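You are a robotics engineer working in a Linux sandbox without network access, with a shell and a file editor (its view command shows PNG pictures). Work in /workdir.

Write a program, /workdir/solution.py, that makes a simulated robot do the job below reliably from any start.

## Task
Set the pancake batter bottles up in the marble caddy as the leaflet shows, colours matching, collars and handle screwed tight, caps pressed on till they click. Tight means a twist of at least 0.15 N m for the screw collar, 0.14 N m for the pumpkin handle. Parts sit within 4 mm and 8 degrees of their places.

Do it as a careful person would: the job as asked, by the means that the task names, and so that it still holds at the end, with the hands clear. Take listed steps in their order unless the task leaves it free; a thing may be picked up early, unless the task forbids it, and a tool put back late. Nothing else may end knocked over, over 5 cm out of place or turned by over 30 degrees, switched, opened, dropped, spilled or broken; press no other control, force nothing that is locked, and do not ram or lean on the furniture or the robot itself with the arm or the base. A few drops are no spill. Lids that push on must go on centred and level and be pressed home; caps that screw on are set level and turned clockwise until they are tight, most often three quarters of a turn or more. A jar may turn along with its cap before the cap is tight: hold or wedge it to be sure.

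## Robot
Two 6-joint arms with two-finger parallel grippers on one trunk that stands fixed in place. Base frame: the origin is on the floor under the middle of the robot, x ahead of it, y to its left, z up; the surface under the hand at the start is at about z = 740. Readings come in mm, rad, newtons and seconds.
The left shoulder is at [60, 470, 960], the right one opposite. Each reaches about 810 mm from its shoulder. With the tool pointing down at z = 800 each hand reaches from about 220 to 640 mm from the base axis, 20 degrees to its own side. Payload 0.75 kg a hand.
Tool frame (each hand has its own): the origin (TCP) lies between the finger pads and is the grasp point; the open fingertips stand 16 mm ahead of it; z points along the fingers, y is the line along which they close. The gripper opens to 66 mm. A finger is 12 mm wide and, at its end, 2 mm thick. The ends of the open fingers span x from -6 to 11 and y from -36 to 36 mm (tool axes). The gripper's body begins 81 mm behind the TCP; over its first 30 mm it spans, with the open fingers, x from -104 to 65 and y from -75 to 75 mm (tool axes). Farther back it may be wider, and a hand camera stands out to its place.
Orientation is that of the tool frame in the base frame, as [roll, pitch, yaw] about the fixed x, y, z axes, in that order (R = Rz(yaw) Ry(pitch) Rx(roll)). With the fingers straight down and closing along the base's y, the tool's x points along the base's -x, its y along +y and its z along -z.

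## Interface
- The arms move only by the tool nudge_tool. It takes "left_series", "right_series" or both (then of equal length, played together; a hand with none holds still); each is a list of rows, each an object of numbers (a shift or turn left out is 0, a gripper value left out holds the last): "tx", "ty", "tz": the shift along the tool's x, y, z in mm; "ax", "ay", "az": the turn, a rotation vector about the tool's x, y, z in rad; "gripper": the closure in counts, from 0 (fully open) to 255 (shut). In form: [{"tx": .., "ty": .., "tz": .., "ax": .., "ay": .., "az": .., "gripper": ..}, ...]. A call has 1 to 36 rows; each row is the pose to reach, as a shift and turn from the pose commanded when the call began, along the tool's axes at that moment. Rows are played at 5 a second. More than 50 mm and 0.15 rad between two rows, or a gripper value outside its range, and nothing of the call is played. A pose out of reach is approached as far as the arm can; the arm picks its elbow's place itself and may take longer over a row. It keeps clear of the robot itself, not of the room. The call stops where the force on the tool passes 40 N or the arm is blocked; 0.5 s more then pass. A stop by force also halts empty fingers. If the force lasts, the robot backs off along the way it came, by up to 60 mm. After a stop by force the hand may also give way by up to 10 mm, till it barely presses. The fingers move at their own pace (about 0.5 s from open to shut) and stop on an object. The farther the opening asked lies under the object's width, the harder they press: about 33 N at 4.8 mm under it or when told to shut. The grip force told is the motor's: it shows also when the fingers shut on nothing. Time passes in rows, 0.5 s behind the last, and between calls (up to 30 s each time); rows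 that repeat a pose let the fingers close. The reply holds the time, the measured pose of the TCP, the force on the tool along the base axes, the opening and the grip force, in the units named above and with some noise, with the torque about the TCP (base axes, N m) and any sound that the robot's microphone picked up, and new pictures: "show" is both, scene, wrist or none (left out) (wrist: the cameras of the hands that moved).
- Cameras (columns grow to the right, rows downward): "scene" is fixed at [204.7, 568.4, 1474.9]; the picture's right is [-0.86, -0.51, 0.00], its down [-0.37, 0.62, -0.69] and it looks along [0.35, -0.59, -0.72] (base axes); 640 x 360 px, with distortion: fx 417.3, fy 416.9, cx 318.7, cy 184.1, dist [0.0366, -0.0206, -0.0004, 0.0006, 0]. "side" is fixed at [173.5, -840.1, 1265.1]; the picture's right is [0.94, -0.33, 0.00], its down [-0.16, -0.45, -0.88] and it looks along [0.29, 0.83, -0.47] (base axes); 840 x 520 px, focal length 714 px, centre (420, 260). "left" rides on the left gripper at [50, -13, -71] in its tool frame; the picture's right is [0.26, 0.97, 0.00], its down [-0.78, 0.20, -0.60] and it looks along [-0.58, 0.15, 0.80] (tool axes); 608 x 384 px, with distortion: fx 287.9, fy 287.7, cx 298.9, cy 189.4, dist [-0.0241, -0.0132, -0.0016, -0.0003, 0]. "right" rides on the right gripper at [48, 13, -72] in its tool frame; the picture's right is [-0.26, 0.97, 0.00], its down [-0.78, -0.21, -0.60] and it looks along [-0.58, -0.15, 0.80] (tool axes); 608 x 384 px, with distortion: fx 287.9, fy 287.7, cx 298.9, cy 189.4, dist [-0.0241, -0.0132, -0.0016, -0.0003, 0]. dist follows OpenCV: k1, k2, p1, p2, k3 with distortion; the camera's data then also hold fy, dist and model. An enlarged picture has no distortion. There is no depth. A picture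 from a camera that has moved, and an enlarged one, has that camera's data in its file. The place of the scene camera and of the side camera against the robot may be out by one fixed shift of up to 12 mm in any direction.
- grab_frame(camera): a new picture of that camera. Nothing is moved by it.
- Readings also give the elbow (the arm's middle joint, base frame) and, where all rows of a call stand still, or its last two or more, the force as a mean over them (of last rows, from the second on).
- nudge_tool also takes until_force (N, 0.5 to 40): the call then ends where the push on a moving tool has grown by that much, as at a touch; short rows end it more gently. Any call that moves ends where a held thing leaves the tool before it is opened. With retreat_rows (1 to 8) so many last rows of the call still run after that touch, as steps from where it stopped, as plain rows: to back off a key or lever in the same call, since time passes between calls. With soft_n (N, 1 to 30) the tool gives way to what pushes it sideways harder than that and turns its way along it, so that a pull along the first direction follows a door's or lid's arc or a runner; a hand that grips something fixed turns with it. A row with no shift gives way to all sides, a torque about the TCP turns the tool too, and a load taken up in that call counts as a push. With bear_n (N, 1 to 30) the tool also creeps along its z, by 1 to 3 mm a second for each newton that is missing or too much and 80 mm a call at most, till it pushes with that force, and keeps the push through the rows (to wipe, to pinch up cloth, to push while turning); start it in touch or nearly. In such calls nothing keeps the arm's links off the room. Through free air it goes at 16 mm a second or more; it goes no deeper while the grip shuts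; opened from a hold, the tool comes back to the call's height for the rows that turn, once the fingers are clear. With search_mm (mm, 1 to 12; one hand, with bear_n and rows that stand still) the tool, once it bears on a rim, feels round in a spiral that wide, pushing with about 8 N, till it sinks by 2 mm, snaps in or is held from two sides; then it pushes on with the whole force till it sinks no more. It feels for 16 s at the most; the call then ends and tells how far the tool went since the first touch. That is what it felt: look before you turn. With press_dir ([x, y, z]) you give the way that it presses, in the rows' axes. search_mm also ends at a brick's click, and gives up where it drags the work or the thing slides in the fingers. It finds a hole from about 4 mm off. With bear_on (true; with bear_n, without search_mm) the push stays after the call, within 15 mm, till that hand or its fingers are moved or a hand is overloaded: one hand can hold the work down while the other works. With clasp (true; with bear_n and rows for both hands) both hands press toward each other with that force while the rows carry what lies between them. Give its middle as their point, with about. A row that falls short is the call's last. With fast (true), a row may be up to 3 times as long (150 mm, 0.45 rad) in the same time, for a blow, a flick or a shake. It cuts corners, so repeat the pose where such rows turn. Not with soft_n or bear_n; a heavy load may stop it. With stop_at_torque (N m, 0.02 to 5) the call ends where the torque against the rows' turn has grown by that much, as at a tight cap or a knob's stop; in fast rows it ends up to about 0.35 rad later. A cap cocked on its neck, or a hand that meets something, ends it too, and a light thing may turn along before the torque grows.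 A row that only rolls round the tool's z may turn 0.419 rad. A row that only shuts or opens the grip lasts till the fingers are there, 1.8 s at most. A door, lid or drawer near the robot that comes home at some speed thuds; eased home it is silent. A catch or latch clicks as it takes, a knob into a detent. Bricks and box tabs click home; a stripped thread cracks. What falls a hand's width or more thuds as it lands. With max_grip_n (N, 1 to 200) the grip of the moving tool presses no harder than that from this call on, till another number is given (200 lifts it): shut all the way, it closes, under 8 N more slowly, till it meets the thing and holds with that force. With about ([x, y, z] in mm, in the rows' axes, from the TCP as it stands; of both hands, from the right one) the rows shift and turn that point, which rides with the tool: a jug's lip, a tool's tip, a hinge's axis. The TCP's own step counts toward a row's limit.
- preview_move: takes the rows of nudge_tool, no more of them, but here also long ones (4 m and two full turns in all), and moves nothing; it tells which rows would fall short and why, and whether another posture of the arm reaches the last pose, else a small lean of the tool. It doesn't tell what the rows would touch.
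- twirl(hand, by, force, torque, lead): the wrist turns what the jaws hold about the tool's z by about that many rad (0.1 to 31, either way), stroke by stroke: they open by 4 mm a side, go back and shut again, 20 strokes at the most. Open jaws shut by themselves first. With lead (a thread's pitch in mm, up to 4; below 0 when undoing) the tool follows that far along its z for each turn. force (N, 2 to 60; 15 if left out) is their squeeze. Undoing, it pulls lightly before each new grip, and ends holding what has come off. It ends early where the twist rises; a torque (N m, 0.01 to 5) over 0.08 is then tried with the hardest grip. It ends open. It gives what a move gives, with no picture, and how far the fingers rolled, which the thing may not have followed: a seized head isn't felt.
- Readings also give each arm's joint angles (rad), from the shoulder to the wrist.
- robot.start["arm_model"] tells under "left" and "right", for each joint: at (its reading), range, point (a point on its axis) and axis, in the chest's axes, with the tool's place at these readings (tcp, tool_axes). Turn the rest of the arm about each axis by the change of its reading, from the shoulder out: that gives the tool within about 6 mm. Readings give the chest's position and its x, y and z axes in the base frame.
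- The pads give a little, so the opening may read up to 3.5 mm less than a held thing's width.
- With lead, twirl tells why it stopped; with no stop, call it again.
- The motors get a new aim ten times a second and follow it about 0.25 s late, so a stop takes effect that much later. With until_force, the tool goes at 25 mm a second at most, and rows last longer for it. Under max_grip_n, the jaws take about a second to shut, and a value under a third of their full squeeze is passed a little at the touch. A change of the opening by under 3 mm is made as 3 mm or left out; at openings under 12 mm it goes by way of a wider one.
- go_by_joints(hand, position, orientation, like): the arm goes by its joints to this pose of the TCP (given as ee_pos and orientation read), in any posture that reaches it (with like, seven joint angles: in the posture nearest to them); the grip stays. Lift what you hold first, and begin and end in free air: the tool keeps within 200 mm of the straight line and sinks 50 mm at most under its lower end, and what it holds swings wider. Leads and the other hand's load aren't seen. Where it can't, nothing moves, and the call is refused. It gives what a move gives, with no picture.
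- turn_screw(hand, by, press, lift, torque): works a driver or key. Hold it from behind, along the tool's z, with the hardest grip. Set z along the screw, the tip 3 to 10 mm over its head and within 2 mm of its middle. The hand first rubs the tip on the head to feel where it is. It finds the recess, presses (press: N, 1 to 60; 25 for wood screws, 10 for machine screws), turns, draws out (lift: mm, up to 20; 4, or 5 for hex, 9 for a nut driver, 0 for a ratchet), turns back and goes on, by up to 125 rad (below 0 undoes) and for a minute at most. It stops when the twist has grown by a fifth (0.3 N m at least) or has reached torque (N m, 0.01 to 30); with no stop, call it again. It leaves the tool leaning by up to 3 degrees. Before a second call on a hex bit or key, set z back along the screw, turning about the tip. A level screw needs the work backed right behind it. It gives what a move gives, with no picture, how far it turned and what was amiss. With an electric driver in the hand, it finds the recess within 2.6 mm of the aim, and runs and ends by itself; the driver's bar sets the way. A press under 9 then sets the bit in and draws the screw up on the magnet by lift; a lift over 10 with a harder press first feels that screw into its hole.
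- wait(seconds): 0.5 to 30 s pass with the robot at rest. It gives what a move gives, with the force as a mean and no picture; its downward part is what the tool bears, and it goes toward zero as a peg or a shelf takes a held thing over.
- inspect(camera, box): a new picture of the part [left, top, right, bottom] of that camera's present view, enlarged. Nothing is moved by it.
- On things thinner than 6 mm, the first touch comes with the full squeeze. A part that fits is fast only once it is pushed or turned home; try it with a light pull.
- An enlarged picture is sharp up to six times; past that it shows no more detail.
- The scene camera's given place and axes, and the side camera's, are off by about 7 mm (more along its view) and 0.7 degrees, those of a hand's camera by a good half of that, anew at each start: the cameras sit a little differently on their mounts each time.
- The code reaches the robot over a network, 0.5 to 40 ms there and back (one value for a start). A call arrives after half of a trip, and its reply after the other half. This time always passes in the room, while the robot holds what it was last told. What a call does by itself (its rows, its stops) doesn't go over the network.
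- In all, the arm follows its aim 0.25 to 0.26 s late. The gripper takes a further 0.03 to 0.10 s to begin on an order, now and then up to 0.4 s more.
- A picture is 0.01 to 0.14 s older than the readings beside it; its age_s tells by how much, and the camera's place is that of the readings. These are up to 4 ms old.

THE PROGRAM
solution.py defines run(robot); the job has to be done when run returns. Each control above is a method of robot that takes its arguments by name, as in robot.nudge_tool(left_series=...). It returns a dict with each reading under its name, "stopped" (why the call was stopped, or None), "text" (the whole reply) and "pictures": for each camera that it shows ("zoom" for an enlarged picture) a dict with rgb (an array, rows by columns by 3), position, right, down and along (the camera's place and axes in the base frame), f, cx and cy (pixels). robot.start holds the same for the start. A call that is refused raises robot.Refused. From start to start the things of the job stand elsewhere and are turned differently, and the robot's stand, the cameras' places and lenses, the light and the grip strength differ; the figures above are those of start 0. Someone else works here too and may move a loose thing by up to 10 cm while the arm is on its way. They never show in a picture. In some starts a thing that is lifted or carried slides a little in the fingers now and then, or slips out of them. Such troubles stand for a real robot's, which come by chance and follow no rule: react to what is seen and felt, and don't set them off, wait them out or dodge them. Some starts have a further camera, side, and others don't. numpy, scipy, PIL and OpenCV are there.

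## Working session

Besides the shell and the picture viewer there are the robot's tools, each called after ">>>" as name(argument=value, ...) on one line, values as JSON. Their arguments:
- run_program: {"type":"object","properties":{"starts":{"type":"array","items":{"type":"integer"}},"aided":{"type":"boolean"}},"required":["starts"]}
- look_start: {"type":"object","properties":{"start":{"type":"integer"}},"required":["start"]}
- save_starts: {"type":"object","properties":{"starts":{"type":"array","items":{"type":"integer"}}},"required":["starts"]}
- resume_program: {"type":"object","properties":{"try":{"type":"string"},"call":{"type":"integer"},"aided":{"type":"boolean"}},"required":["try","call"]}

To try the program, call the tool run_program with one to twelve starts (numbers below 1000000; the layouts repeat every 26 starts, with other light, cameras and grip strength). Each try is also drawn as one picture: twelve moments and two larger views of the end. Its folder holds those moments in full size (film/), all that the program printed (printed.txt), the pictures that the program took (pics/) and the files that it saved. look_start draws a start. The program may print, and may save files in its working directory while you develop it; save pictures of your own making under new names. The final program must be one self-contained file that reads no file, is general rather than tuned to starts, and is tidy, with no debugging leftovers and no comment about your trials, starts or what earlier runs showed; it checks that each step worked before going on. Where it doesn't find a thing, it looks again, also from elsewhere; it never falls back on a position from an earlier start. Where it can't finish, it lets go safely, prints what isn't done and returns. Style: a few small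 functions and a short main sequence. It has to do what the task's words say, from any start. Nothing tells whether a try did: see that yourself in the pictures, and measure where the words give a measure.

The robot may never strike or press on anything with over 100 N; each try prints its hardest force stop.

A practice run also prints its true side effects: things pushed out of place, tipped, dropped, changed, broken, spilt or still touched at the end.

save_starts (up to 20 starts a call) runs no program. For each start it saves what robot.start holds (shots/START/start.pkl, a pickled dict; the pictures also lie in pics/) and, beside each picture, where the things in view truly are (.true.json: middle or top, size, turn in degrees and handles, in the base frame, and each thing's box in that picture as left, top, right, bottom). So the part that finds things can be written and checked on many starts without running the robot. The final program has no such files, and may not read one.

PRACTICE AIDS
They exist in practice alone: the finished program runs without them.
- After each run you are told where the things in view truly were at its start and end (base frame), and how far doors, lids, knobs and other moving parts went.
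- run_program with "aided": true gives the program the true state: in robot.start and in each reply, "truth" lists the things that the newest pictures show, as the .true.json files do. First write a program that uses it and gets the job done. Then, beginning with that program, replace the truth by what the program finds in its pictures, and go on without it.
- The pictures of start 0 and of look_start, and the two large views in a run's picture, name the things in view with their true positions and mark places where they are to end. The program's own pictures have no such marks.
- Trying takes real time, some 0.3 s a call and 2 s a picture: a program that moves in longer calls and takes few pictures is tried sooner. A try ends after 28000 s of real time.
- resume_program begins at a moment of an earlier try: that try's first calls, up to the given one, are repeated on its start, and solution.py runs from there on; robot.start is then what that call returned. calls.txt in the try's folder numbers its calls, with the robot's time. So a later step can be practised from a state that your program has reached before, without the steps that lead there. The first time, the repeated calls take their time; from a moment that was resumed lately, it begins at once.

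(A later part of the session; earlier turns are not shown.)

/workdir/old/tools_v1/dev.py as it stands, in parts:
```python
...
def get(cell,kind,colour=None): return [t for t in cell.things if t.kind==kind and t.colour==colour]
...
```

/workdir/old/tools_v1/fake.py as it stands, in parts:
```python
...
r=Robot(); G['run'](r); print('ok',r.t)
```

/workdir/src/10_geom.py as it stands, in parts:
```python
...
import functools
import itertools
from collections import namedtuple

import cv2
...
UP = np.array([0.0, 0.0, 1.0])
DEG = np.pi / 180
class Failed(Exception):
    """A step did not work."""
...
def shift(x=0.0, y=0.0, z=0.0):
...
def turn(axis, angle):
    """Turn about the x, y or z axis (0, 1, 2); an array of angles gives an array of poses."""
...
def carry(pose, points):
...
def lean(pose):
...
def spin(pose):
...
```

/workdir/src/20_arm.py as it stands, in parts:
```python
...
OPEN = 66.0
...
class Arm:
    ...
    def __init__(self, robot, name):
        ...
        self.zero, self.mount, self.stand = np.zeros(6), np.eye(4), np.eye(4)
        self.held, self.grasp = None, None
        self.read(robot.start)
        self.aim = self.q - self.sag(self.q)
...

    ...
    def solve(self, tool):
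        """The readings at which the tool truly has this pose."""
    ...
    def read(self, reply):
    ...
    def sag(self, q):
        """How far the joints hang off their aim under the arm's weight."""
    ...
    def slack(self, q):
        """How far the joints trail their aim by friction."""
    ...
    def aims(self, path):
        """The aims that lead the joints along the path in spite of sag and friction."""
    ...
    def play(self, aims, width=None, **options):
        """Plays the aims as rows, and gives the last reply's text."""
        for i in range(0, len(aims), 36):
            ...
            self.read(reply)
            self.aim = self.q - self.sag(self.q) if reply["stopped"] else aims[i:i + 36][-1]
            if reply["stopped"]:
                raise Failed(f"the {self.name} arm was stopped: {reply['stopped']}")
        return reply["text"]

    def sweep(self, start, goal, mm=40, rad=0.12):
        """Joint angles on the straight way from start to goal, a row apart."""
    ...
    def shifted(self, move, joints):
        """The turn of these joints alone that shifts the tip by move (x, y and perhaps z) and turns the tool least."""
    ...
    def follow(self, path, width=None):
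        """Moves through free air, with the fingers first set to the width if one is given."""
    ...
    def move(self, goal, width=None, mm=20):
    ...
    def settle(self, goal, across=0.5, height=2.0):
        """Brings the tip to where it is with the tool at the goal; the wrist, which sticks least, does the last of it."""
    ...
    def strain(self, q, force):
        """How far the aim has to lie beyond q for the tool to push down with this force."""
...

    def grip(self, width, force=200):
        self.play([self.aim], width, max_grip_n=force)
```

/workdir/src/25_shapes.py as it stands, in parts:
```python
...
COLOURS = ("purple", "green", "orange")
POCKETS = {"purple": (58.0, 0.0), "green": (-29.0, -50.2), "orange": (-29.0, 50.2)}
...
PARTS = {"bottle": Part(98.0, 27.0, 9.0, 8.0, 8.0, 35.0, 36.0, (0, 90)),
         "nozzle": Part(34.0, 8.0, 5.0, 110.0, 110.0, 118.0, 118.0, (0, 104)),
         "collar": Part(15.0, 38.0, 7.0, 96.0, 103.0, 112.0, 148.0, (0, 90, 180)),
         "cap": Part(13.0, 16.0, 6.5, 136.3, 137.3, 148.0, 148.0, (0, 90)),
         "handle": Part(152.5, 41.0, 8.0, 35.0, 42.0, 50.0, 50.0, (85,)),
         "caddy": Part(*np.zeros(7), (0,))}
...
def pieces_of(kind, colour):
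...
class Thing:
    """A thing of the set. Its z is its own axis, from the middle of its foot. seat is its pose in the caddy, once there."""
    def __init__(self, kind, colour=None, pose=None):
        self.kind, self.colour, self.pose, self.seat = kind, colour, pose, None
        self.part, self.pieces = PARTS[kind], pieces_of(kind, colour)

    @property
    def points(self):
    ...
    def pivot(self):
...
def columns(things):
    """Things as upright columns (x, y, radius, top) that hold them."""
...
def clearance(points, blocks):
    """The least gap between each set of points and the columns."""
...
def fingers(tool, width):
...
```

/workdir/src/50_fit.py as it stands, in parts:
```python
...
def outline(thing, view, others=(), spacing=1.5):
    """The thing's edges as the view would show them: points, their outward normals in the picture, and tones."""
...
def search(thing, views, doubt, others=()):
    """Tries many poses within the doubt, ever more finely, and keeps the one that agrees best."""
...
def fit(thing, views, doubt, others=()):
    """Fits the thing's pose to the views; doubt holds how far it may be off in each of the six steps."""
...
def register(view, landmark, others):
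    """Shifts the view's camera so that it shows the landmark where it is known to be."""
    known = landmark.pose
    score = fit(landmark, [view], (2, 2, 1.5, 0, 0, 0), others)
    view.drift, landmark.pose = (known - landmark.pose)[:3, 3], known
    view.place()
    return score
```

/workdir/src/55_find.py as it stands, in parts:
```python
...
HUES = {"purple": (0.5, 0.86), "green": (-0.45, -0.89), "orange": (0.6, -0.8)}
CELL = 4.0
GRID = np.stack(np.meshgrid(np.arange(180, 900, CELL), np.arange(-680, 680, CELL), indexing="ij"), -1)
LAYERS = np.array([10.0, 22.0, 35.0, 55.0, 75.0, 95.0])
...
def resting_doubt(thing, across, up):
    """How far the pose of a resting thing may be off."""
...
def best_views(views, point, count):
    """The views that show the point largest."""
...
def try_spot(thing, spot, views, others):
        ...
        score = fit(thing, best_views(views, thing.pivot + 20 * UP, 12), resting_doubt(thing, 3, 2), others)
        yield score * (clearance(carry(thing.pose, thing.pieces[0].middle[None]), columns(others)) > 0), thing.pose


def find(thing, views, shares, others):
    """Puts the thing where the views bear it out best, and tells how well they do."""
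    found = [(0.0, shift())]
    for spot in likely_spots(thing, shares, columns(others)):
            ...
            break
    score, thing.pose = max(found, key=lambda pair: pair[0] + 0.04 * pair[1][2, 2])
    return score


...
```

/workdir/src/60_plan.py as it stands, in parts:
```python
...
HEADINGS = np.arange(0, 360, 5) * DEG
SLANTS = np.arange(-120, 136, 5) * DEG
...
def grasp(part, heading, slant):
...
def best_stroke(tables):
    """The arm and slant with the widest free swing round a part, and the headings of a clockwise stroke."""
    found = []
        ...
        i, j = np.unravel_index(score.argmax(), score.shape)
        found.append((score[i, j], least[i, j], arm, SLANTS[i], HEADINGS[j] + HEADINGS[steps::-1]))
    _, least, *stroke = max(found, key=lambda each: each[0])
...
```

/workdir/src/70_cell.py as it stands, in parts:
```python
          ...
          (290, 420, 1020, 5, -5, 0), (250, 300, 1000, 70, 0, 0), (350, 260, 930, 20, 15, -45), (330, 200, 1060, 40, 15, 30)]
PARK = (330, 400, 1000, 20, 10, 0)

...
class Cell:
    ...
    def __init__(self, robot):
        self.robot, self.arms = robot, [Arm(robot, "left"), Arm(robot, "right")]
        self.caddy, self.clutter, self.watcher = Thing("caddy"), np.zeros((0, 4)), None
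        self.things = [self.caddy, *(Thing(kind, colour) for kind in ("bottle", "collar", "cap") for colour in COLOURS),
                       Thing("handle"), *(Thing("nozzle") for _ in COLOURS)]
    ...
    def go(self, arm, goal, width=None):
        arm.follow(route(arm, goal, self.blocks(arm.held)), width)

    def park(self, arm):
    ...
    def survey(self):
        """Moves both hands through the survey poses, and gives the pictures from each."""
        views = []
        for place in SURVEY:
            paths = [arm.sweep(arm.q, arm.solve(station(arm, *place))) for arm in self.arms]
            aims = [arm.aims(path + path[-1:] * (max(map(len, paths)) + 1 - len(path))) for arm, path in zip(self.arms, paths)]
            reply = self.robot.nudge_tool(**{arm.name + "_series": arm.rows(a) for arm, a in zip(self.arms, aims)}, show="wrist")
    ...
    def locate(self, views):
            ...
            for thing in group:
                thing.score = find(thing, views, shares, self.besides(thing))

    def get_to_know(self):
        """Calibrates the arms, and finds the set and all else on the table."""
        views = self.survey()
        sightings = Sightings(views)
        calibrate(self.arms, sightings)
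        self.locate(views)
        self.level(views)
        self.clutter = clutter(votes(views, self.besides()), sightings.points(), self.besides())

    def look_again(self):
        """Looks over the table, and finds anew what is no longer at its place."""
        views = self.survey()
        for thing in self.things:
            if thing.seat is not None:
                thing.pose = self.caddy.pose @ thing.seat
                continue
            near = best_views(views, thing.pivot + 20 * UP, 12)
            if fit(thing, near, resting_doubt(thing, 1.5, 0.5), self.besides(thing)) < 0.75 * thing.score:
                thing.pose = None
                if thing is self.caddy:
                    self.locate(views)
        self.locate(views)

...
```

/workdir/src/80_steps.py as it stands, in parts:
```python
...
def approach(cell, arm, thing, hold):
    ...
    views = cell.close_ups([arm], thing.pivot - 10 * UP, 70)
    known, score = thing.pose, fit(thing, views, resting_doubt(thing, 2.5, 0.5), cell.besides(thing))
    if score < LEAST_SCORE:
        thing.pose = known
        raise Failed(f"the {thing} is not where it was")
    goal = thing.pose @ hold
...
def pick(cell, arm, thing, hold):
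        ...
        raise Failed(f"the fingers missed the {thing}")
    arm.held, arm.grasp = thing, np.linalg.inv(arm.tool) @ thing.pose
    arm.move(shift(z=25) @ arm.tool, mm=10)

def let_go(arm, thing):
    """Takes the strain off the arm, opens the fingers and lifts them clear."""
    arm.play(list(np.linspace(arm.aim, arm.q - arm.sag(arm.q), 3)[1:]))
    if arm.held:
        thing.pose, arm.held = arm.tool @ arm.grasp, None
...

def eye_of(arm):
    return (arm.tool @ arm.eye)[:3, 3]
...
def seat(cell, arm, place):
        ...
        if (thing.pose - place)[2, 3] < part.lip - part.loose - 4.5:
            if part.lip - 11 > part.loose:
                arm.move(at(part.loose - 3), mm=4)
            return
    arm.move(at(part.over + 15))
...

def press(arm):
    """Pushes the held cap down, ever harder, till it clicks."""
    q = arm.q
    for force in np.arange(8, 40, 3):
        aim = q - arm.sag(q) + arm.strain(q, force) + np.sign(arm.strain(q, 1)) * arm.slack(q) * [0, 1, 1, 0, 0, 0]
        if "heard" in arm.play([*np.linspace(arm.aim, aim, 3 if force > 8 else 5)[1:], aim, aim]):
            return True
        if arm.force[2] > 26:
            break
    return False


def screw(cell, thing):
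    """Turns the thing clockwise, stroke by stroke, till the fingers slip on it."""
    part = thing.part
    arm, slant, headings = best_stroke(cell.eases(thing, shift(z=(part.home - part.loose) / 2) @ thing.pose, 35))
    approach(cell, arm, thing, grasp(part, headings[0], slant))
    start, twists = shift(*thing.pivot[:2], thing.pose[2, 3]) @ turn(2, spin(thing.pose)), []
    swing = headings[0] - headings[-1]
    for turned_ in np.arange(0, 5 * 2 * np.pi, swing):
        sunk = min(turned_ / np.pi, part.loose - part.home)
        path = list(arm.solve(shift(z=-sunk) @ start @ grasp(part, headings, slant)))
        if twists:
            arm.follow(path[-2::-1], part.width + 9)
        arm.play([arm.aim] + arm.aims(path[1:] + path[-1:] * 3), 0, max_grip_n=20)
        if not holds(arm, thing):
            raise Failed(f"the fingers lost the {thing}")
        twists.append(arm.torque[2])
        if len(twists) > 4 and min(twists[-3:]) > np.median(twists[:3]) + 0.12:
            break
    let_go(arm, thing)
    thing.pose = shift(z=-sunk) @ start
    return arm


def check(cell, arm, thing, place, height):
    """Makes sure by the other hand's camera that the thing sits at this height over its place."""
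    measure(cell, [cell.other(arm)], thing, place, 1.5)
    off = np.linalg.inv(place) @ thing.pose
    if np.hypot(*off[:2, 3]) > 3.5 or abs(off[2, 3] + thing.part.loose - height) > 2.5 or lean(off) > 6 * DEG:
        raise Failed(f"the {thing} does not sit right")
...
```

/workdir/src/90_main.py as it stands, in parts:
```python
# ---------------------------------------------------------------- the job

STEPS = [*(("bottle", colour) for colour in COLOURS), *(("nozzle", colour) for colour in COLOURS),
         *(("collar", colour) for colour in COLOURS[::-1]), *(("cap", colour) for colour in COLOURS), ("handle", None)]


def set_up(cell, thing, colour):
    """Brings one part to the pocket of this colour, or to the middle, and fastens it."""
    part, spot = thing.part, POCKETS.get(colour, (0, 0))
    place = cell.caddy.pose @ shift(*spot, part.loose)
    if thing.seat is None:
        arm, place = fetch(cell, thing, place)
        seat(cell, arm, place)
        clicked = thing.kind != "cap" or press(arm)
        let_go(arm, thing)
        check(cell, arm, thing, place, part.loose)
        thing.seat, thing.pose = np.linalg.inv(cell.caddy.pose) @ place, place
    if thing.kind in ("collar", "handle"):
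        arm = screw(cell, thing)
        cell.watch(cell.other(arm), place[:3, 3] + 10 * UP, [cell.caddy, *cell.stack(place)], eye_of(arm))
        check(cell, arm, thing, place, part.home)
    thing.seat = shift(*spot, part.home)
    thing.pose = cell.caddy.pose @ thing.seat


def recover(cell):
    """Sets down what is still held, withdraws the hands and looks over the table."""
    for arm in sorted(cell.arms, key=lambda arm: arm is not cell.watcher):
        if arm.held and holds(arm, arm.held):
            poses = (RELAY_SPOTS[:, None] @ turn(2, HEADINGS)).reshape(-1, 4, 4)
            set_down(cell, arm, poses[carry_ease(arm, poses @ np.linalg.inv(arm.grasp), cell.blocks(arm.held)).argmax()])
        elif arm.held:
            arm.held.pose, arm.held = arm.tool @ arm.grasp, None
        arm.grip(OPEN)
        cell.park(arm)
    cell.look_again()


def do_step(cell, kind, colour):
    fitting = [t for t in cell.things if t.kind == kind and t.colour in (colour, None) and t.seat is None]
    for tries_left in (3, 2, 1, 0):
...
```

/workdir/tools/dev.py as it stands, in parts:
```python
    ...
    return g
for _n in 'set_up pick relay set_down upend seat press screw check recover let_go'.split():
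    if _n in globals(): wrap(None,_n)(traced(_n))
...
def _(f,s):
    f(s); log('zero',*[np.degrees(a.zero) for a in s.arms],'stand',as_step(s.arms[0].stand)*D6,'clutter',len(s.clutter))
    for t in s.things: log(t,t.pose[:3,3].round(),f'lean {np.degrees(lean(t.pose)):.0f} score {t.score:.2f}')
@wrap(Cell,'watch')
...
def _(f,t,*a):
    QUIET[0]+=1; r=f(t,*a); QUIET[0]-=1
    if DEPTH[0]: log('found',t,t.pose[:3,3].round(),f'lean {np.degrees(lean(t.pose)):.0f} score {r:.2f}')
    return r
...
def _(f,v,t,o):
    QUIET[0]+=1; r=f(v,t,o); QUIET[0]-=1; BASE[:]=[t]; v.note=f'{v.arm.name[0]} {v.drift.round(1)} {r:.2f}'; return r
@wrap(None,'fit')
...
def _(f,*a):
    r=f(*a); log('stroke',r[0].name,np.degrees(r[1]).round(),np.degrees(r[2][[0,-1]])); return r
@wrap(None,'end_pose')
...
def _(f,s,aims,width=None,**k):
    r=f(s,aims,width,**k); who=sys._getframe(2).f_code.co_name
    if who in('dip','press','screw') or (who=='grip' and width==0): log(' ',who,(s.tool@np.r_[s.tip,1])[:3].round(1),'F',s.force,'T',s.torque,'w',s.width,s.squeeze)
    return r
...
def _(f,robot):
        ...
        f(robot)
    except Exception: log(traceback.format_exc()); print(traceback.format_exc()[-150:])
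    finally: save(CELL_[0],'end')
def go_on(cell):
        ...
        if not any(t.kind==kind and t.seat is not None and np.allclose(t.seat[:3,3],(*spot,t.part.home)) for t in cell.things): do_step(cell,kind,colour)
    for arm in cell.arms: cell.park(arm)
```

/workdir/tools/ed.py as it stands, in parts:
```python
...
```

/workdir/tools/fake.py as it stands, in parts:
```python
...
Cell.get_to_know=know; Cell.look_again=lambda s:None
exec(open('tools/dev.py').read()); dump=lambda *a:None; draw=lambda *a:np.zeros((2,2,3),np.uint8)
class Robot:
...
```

```bash
cd /workdir; python3 - <<'E'
exec(open('tools/ed.py').read())
sub('20_arm.py',('''        self.held, self.grasp = None, None
        self.read''','''        self.held, self.grasp, self.clicked = None, None, False
        self.read'''),
('''        """Plays the aims as rows, and gives the last reply's text."""''','''        """Plays the aims as rows, and tells whether a twist stopped them."""'''),
('''            self.aim = self.q - self.sag(self.q) if reply["stopped"] else aims[i:i + 36][-1]
            if reply["stopped"]:
                raise Failed(f"the {self.name} arm was stopped: {reply['stopped']}")
        return reply["text"]
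''','''            self.clicked |= bool(re.search("heard.*(snap|click)", reply["text"]))
            self.aim = self.q - self.sag(self.q) if reply["stopped"] else aims[i:i + 36][-1]
            if reply["stopped"]:
                if "stop_at_torque" in options and re.search("torque|twist|N m", reply["stopped"]):
                    return True
                raise Failed(f"the {self.name} arm was stopped: {reply['stopped']}")
        return False
'''))
sub('10_geom.py',('import itertools\n','import itertools\nimport re\n'))
sub('50_fit.py',('''    known = landmark.pose
    score''','''    known = landmark.pose
    if len(outline(landmark, view, others, 3.0)[0]) < 30:
        return 0.0
    score'''))
sub('60_plan.py',('''widest free swing round a part, and the headings of a clockwise stroke."""''','''widest free swing round a part, the heading at which a clockwise stroke begins, and its swing."""'''),
('arm, SLANTS[i], HEADINGS[j] + HEADINGS[steps::-1]))','arm, SLANTS[i], HEADINGS[j] + HEADINGS[steps], HEADINGS[steps]))'))
sub('70_cell.py',('''        arm.follow(route(arm, goal, self.blocks(arm.held)), width)
''','''        """Moves through free air, well over the loose things too, as they may have been shifted."""
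        loose = columns(t for t in self.besides(arm.held, self.caddy) if t.seat is None) + (0, 0, 100, -10)
        arm.follow(route(arm, goal, np.r_[self.blocks(arm.held), loose]), width)
'''))
s=open('src/80_steps.py').read()
a=s.index('def press(arm):')
s=s[:a]+'''def press(arm):
    """Pushes the held cap down, ever harder, till it clicks; takes a new grip if it slides in the fingers."""
    q, tool = arm.q, arm.tool
    for _ in range(3):
        for force in np.arange(8, 40, 3):
            if arm.clicked or arm.force[2] > 26:
                break
            aim = q - arm.sag(q) + arm.strain(q, force) + np.sign(arm.strain(q, 1)) * arm.slack(q) * [0, 1, 1, 0, 0, 0]
            arm.play([*np.linspace(arm.aim, aim, 3 if force > 8 else 5)[1:], aim, aim])
        if arm.clicked:
            return
        arm.relax()
        arm.grip(opening(arm.held.part))
        arm.settle(tool, 1.0, 1.0)
        arm.grip(0)
    print(f"The {arm.held} was not heard to click.")


def screw(cell, thing):
    """Turns the thing clockwise, stroke by stroke, till short strokes meet a twist well over the one asked for."""
    part, twists, length, at = thing.part, [], np.inf, 0.0
    arm, slant, heading, swing = best_stroke(cell.eases(thing, shift(z=(part.home - thing.seat[2, 3]) / 2) @ thing.pose, 35))
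    hold = grasp(part, heading, slant)
    approach(cell, arm, thing, hold)
    foot = shift(*thing.pivot[:2], thing.pose[2, 3] - thing.seat[2, 3]) @ turn(2, spin(thing.pose))

    def arc(start, end):
        angles = np.linspace(start, end, int(abs(end - start) / 0.12) + 2)[1:]
        return list(arm.solve(foot @ shift(z=thing.seat[2, 3]) @ turn(2, -angles) @ hold))

    while np.sum(np.array(twists[-4:]) > TIGHT) < 2:
        start = swing - min(length, swing)
        if len(twists) * swing > MOST_TURNS * 2 * np.pi:
            raise Failed(f"the {thing} does not get tight")
        if twists:
            arm.follow(arc(at, start), part.width + 9)
        path, guard = arc(start, swing), {"stop_at_torque": 0.15} if swing - start > 1.5 * SHORT_STROKE else {}
        stopped = arm.play([arm.aim] + arm.aims(path + path[-1:] * 3), 0, **guard)
        if not holds(arm, thing):
            raise Failed(f"the fingers lost the {thing}")
        at = -spin(np.linalg.inv(foot) @ arm.tool @ np.linalg.inv(hold))
        thing.seat[2, 3] = max(thing.seat[2, 3] - (at - start) / (2 * np.pi) * PITCH, part.home)
        twists.append(0.7 * TIGHT if stopped else arm.torque[2])
        length = SHORT_STROKE if max(twists[-3:]) > 0.6 * TIGHT else swing
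    let_go(arm, thing)
    return arm


def check(cell, arm, thing, place, height):
    """Makes sure by both hands' cameras that the thing sits at its place, at this height."""
    thing.pose = wanted = shift(z=height - thing.part.loose) @ place
    measure(cell, [arm, cell.other(arm)], thing, place, 1.5)
    off = np.linalg.inv(wanted) @ thing.pose
    if np.hypot(*off[:2, 3]) > 4 or abs(off[2, 3]) > 2.5 or lean(off) > 6 * DEG:
        raise Failed(f"the {thing} does not sit right")
    thing.pose = wanted
    cell.park(cell.other(arm))


'''
open('src/80_steps.py','w').write(s)
sub('80_steps.py',('''def eye_of(arm):''','''# The twist, as read with the wrist's own friction, that shows a thread to be tight (N m).
TIGHT = 0.24
PITCH, MOST_TURNS, SHORT_STROKE = 2.0, 8, 15 * DEG


def eye_of(arm):'''),
('''    arm.play(list(np.linspace(arm.aim, arm.q - arm.sag(arm.q), 3)[1:]))
''','''    arm.relax()
'''),
('''    arm.held, arm.grasp = thing, np.linalg.inv(arm.tool) @ thing.pose
''','''    arm.held, arm.grasp, arm.clicked = thing, np.linalg.inv(arm.tool) @ thing.pose, False
'''),
('''            if part.lip - 11 > part.loose:
                arm.move(at(part.loose - 3), mm=4)
''','''            if part.lip - 11 > part.loose:
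                dip(arm, at(part.loose - 2), 10)
'''),
('''    known, score = thing.pose, fit(thing, views, resting_doubt(thing, 2.5, 0.5), cell.besides(thing))
    if score < LEAST_SCORE:
        thing.pose = known
''','''    known, score = thing.pose, fit(thing, views, resting_doubt(thing, 2.5, 0.5), cell.besides(thing))
    if score < LEAST_SCORE:
        thing.pose, thing.missed_at = known, known[:3, 3]
'''))
sub('20_arm.py',('''    def grip(self''','''    def relax(self):
        """Takes the strain off the arm."""
        self.play(list(np.linspace(self.aim, self.q - self.sag(self.q), 3)[1:]))

    def grip(self'''))
sub('25_shapes.py',('''        self.part, self.pieces = PARTS[kind], pieces_of(kind, colour)
''','''        self.part, self.pieces = PARTS[kind], pieces_of(kind, colour)
        self.score, self.missed_at = 0.0, np.zeros(3)
'''))
sub('55_find.py',('''        yield score * (clearance(carry(thing.pose, thing.pieces[0].middle[None]), columns(others)) > 0), thing.pose
''','''        score -= 0.1 * (np.linalg.norm(thing.pose[:3, 3] - thing.missed_at) < 15)
        yield score * (clearance(carry(thing.pose, thing.pieces[0].middle[None]), columns(others)) > 0), thing.pose
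'''),
('''    """Puts the thing where the views bear it out best, and tells how well they do."""
    found = [(0.0, shift())]''','''    """Puts the thing where the views bear it out best, if they do so anywhere."""
    found = [(0.0, shift())]'''),
('''    score, thing.pose = max(found, key=lambda pair: pair[0] + 0.04 * pair[1][2, 2])
    return score
''','''    thing.score, pose = max(found, key=lambda pair: pair[0] + 0.04 * pair[1][2, 2])
    thing.pose = pose if thing.score > SURE_SCORE else None
'''),
('''CELL = 4.0
''','''CELL, SURE_SCORE = 4.0, 0.38
'''))
sub('70_cell.py',('''                thing.score = find(thing, views, shares, self.besides(thing))
''','''                find(thing, views, shares, self.besides(thing))
'''),
('''        self.caddy, self.clutter, self.watcher = Thing("caddy"), np.zeros((0, 4)), None
''','''        self.caddy, self.clutter, self.watcher, self.surveys = Thing("caddy"), np.zeros((0, 4)), None, 0
'''),
('''        """Moves both hands through the survey poses, and gives the pictures from each."""
        views = []
        for place in SURVEY:
''','''        """Moves both hands through the survey poses, a little elsewhere each time, and gives the pictures from each."""
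        views, self.surveys = [], self.surveys + 1
        for place in np.add(SURVEY, SURVEY_SHIFTS[self.surveys % len(SURVEY_SHIFTS)]):
'''),
('''PARK = (330''','''SURVEY_SHIFTS = [(-20, 30, 10, -15, 0, 0), (0, 0, 0, 0, 0, 0), (20, 15, 20, 10, 5, 0)]
PARK = (330'''),
('''        views = self.survey()
        for thing in self.things:
            if thing.seat is not None:
                thing.pose = self.caddy.pose @ thing.seat
                continue
            near = best_views(views, thing.pivot + 20 * UP, 12)
            if fit(thing, near, resting_doubt(thing, 1.5, 0.5), self.besides(thing)) < 0.75 * thing.score:
                thing.pose = None
                if thing is self.caddy:
                    self.locate(views)
        self.locate(views)
''','''        views = self.survey()
        for thing in self.besides():
            if thing.seat is None:
                near, missed = best_views(views, thing.pivot + 20 * UP, 12), (thing.pose[:3, 3] == thing.missed_at).all()
                score = fit(thing, near, resting_doubt(thing, 1.5, 0.5), self.besides(thing))
                if missed or score < max(0.7 * thing.score, SURE_SCORE):
                    thing.pose = None
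            elif self.caddy.pose is not None:
                thing.pose = self.caddy.pose @ thing.seat
        self.locate(views)

    def find_all(self):
        """Looks again till the place of each thing is known."""
        for _ in range(3):
            if len(self.besides()) < len(self.things):
                self.look_again()
        for thing in self.things:
            if thing.pose is None:
                raise Failed(f"the {thing} is not to be found")
'''))
open('src/90_main.py','w').write('''# ---------------------------------------------------------------- the job

STEPS = [*(("bottle", colour) for colour in COLOURS), *(("nozzle", colour) for colour in COLOURS),
         *(("collar", colour) for colour in COLOURS[::-1]), *(("cap", colour) for colour in COLOURS), ("handle", None)]


def set_up(cell, thing, colour):
    """Brings one part to the pocket of this colour, or to the middle, and fastens it."""
    part, spot = thing.part, POCKETS.get(colour, (0, 0))
    place = cell.caddy.pose @ shift(*spot, part.loose)
    if thing.seat is None:
        arm, place = fetch(cell, thing, place)
        seat(cell, arm, place)
        if thing.kind == "cap":
            press(arm)
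        let_go(arm, thing)
        check(cell, arm, thing, place, part.home if thing.kind == "cap" else part.loose)
        thing.seat = np.linalg.inv(cell.caddy.pose) @ thing.pose
    if thing.kind in ("collar", "handle"):
        arm = screw(cell, thing)
        cell.watch(cell.other(arm), place[:3, 3] + 10 * UP, [cell.caddy, *cell.stack(place)], eye_of(arm))
        check(cell, arm, thing, place, part.home)
    thing.seat = shift(*spot, part.home)
    thing.pose = cell.caddy.pose @ thing.seat


def withdraw(cell):
    """Sets down what is still held, and parks the hands."""
    for arm in sorted(cell.arms, key=lambda arm: arm is not cell.watcher):
        if arm.held and holds(arm, arm.held):
            poses = (RELAY_SPOTS[:, None] @ turn(2, HEADINGS)).reshape(-1, 4, 4)
            set_down(cell, arm, poses[carry_ease(arm, poses @ np.linalg.inv(arm.grasp), cell.blocks(arm.held)).argmax()])
        elif arm.held:
            arm.held.pose, arm.held = arm.tool @ arm.grasp, None
        arm.grip(OPEN)
        cell.park(arm)


def do_step(cell, kind, colour):
    fitting = [t for t in cell.things if t.kind == kind and t.colour in (colour, None) and t.seat is None]
    for tries_left in (3, 2, 1, 0):
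        try:
            cell.find_all()
            return set_up(cell, fitting[0], colour)
        except (Failed, cell.robot.Refused) as trouble:
            print(f"{colour or ''} {kind}: {trouble}")
            if not tries_left:
                raise
            withdraw(cell)
            cell.look_again()


def run(robot):
    cell = Cell(robot)
    cell.get_to_know()
    for kind, colour in STEPS:
        do_step(cell, kind, colour)
    withdraw(cell)


''')
sub('tools/dev.py',("check recover let_go","check withdraw let_go"),
('''    if DEPTH[0]: log('found',t,t.pose[:3,3].round(),f'lean {np.degrees(lean(t.pose)):.0f} score {r:.2f}')''','''    if t.pose is None: log('NOT FOUND',t,f'{t.score:.2f}')
    elif DEPTH[0]: log('found',t,t.pose[:3,3].round(),f'lean {np.degrees(lean(t.pose)):.0f} score {t.score:.2f}')'''),
("    for t in s.things: log(t,t.pose","    for t in s.besides(): log(t,t.pose"),
("np.degrees(r[2][[0,-1]])","np.degrees(r[2:])"),
("'T',s.torque,'w'","'T',s.torque,f'{s.torque@s.tool[:3,2]/s.tool[2,2]:.2f}','w'"),
("""v.note=f'{v.arm.name[0]} {v.drift.round(1)} {r:.2f}'""","""v.note=f'{v.arm.name[0]} {v.drift.round(1)} {r:.2f} n{len(outline(t,v,o,3.0)[0])}'"""),
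("""    except Exception: log(traceback.format_exc()); print(traceback.format_exc()[-150:])""","""    except Exception: log(traceback.format_exc()); print(traceback.format_exc()[-100:])"""),
("    for arm in cell.arms: cell.park(arm)","    withdraw(cell)"))
E
cat tools/fake.py; cat tmp/fk.sh
```

```text
"""Kinematic smoke test without vision: fake.py layout..."""
import sys,os,pickle,numpy as np,json,glob,time
os.chdir('/workdir'); exec(open('tools/lib.py').read().replace('def draw','def draw0'))
def fit(t,views,doubt,others=()): return 1.0
def register(v,t,o): return 1.0
def know(s):
    arms,things,blocks=layout(S); s.clutter=blocks
    for t in s.things:
        o=[o for o in things if (o.kind,o.colour)==(t.kind,t.colour)][0]; things.remove(o); t.pose=o.pose; t.score=1
    for a in s.arms: a.follow(a.sweep(a.q,a.solve(station(a,*SURVEY[-1]))))
Cell.get_to_know=know; Cell.look_again=lambda s:None
exec(open('tools/dev.py').read()); dump=lambda *a:None; draw=lambda *a:np.zeros((2,2,3),np.uint8)
class Robot:
    class Refused(Exception): pass
    def __init__(s,start):
        s.start=start; s.t=0; s.arms={h:Arm(s,h) for h in('left','right')}; s.w={'left':66.,'right':66.}; s.tw=0; s.n=0
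    def reply(s):
        r={'stopped':None,'text':'','time_s':s.t,'pictures':{}}
        for h,a in s.arms.items():
            T=a.forward(a.q); r[h+'_ee_pos']=T[:3,3]; r[h+'_orientation']=Rotation.from_matrix(T[:3,:3]).as_euler('xyz')
            r[h+'_joint angles']=np.insert(a.q*[-a.side,1,1,-a.side,1,-a.side],2,0); r[h+'_force']=[0,0,0]; r[h+'_ft_torque']=[0,0,.3*(s.tw>5)]; r[h+'_grip_width']=s.w[h]; r[h+'_finger_force']=0
        return r
    def pic(s,h,box=(0,0,608,384)):
        a=s.arms[h]; C=a.forward(a.q)@a.eye; k=608/(box[2]-box[0])
        return dict(rgb=np.full((384,608,3),128,np.uint8),position=C[:3,3],right=C[:3,0],down=C[:3,1],along=C[:3,2],f=288*k,cx=(299-box[0])*k,cy=(189-box[1])*k)
    def nudge_tool(s,show=None,max_grip_n=None,**kw):
        fr=sys._getframe(); names=[]; thing=None
        while fr: names.append(fr.f_code.co_name); thing=fr.f_locals.get('thing',thing); fr=fr.f_back
        s.tw=s.tw+(max_grip_n==20) if 'screw' in names else 0
        for h,a in s.arms.items():
            rows=kw.get(h+'_series')
            if rows is None: continue
            assert 1<=len(rows)<=36; P=[as_pose(np.array([r.get(k,0) for k in ROW_KEYS])) for r in rows]
            for A,B in zip([np.eye(4)]+P,P):
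                st=as_step(np.linalg.inv(A)@B); assert np.linalg.norm(st[:3])<=50 and np.linalg.norm(st[3:])<=.15,st
                aim=joints_for(a.shoulder,a.forward(a.aim)@B); assert not np.isnan(aim).any()
                if (np.minimum(aim-JOINT_LOW,JOINT_HIGH-aim)<-.05).any() and s.n>1: log('LIMIT',aim)
                q=aim+a.sag(a.q); a.q=np.clip(a.q,q-.8*a.slack(q),q+.8*a.slack(q))
                o=s.arms['left' if h=='right' else 'right']; d=cKDTree(arm_points(o,o.q)).query(arm_points(a,a.q))[0].min()
                if d<40 and s.n>1: log('NEAR',round(d))
            a.aim=aim; s.t+=.5+len(rows)/5
            if 'gripper' in rows[0]: g=rows[0]['gripper']; s.w[h]=66*(1-g/255) if g<255 else thing.part.width-1
        s.n+=1; r=s.reply()
        if 'press' in names: r['text']='heard: snap'
        return r
    def wait(s,seconds): s.t+=seconds; return s.reply()
    def inspect(s,camera,box): return {'text':'','pictures':{'zoom':s.pic(camera,box)}}
_check=check
def check(cell,arm,t,place,h): t.pose=shift(z=h-t.part.loose)@place; _check(cell,arm,t,place,h)
for S in map(int,sys.argv[1:]):
    os.makedirs(f'/workdir/tmp/fake{S}',exist_ok=True); os.chdir(f'/workdir/tmp/fake{S}'); os.system('rm -f *'); t0=time.time()
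    r=Robot(pickle.load(open(f'/workdir/shots/{S}/start.pkl','rb'))); run(r); L=open('log.txt').read()
    print(S,'t',round(r.t),'cpu',round(time.time()-t0),{k:L.count(k) for k in('relay','FAILED','LIMIT','NEAR')},flush=True); os.system('rm -f *.jpg *.key')
cd /workdir; (python3 tools/fake.py $(seq 0 12) > tmp/fa.txt 2>&1 & python3 tools/fake.py $(seq 13 25) > tmp/fb.txt 2>&1; wait); cat tmp/fa.txt tmp/fb.txt | grep "^[0-9]* t " | awk '{print $1,$3,$7,$9,$11,$13}' | tr -d ',}' | tr '\n' '|'; echo; grep  FAILED tmp/fake*/log.txt | sort | uniq -c
```

```bash
cd /workdir; python3 - <<'E'
exec(open('tools/ed.py').read())
sub('70_cell.py',('''            paths = [arm.sweep(arm.q, arm.solve(station(arm, *place))) for arm in self.arms]
''','''            while min(clearance(carry(station(arm, *place), hand_points(arm, OPEN)), self.blocks()) for arm in self.arms) < 30:
                place[2] += 10
            paths = [arm.sweep(arm.q, arm.solve(station(arm, *place))) for arm in self.arms]
'''))
sub('tools/fake.py',("s.tw=s.tw+(max_grip_n==20) if","s.tw=s.tw+.5 if"),("def nudge_tool(s,show=None,max_grip_n=None,**kw):","def nudge_tool(s,show=None,max_grip_n=None,**kw):"),
("_check=check\ndef check(cell,arm,t,place,h): t.pose=shift(z=h-t.part.loose)@place; _check(cell,arm,t,place,h)\n",""))
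E
head -12 tools/lib.py; tools/build.sh tools/dev.py; time bash tmp/fk.sh; tail -3 tmp/fa.txt
```

```text
import pickle,sys,glob,time,os
exec(''.join(open(f).read() for f in sorted(glob.glob('/workdir/src/[1-9]*.py'))))
np.set_printoptions(precision=2, suppress=True, linewidth=170)
class R: pass
def load(d):
    start,log,z=pickle.load(open(d+'/log.pkl','rb')); r=R(); r.start=start
    arms=[Arm(r,'left'),Arm(r,'right')]; views=[]
    for rep in [start]+log:
        for a in arms: a.read(rep)
        views+=[View(a,rep['pictures'][a.name],arms) for a in arms]
    zs=[View(a,p,arms) for a,p in zip(arms,z)]
    if os.path.exists(d+'/cal.pkl'):
0 732 0 0 0 0|1 825 1 0 5 0|2 770 0 0 0 0|3 852 4 0 0 0|4 755 0 0 0 0|5 66 5 4 0 0|6 713 0 0 0 0|7 752 0 0 0 0|8 730 0 0 0 0|9 801 1 0 0 0|10 742 0 0 0 0|11 792 1 0 15 0|12 736 0 0 0 0|13 864 2 0 0 0|14 714 0 0 0 0|15 710 0 0 17 0|16 781 1 0 0 0|17 728 0 0 0 0|18 72 5 4 0 0|19 711 0 0 0 0|20 751 0 0 0 0|21 750 0 0 0 0|22 764 1 0 0 0|23 740 0 0 0 0|24 813 1 0 0 0|25 719 0 0 0 0|
      4 tmp/fake18/log.txt:   FAILED Failed('no way to bring the green bottle to its place')
      4 tmp/fake5/log.txt:   FAILED Failed('no way to bring the green bottle to its place')
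10 t 742 cpu 12 {'relay': 0, 'FAILED': 0, 'LIMIT': 0, 'NEAR': 0}
11 t 792 cpu 13 {'relay': 1, 'FAILED': 0, 'LIMIT': 15, 'NEAR': 0}
12 t 736 cpu 12 {'relay': 0, 'FAILED': 0, 'LIMIT': 0, 'NEAR': 0}
real	2m51.605s
user	5m17.514s
sys	0m3.285s
```

```bash
cd /workdir; df -h . | tail -1; free -m | head -2; du -sh runs; du -sh runs/019_start3/pics
```

```text
/dev/vda        252G  3.4G   78G   5% /
               total        used        free      shared  buff/cache   available
Mem:            3984         365        3445          13         405        3618
1.6G	runs
59M	runs/019_start3/pics
```

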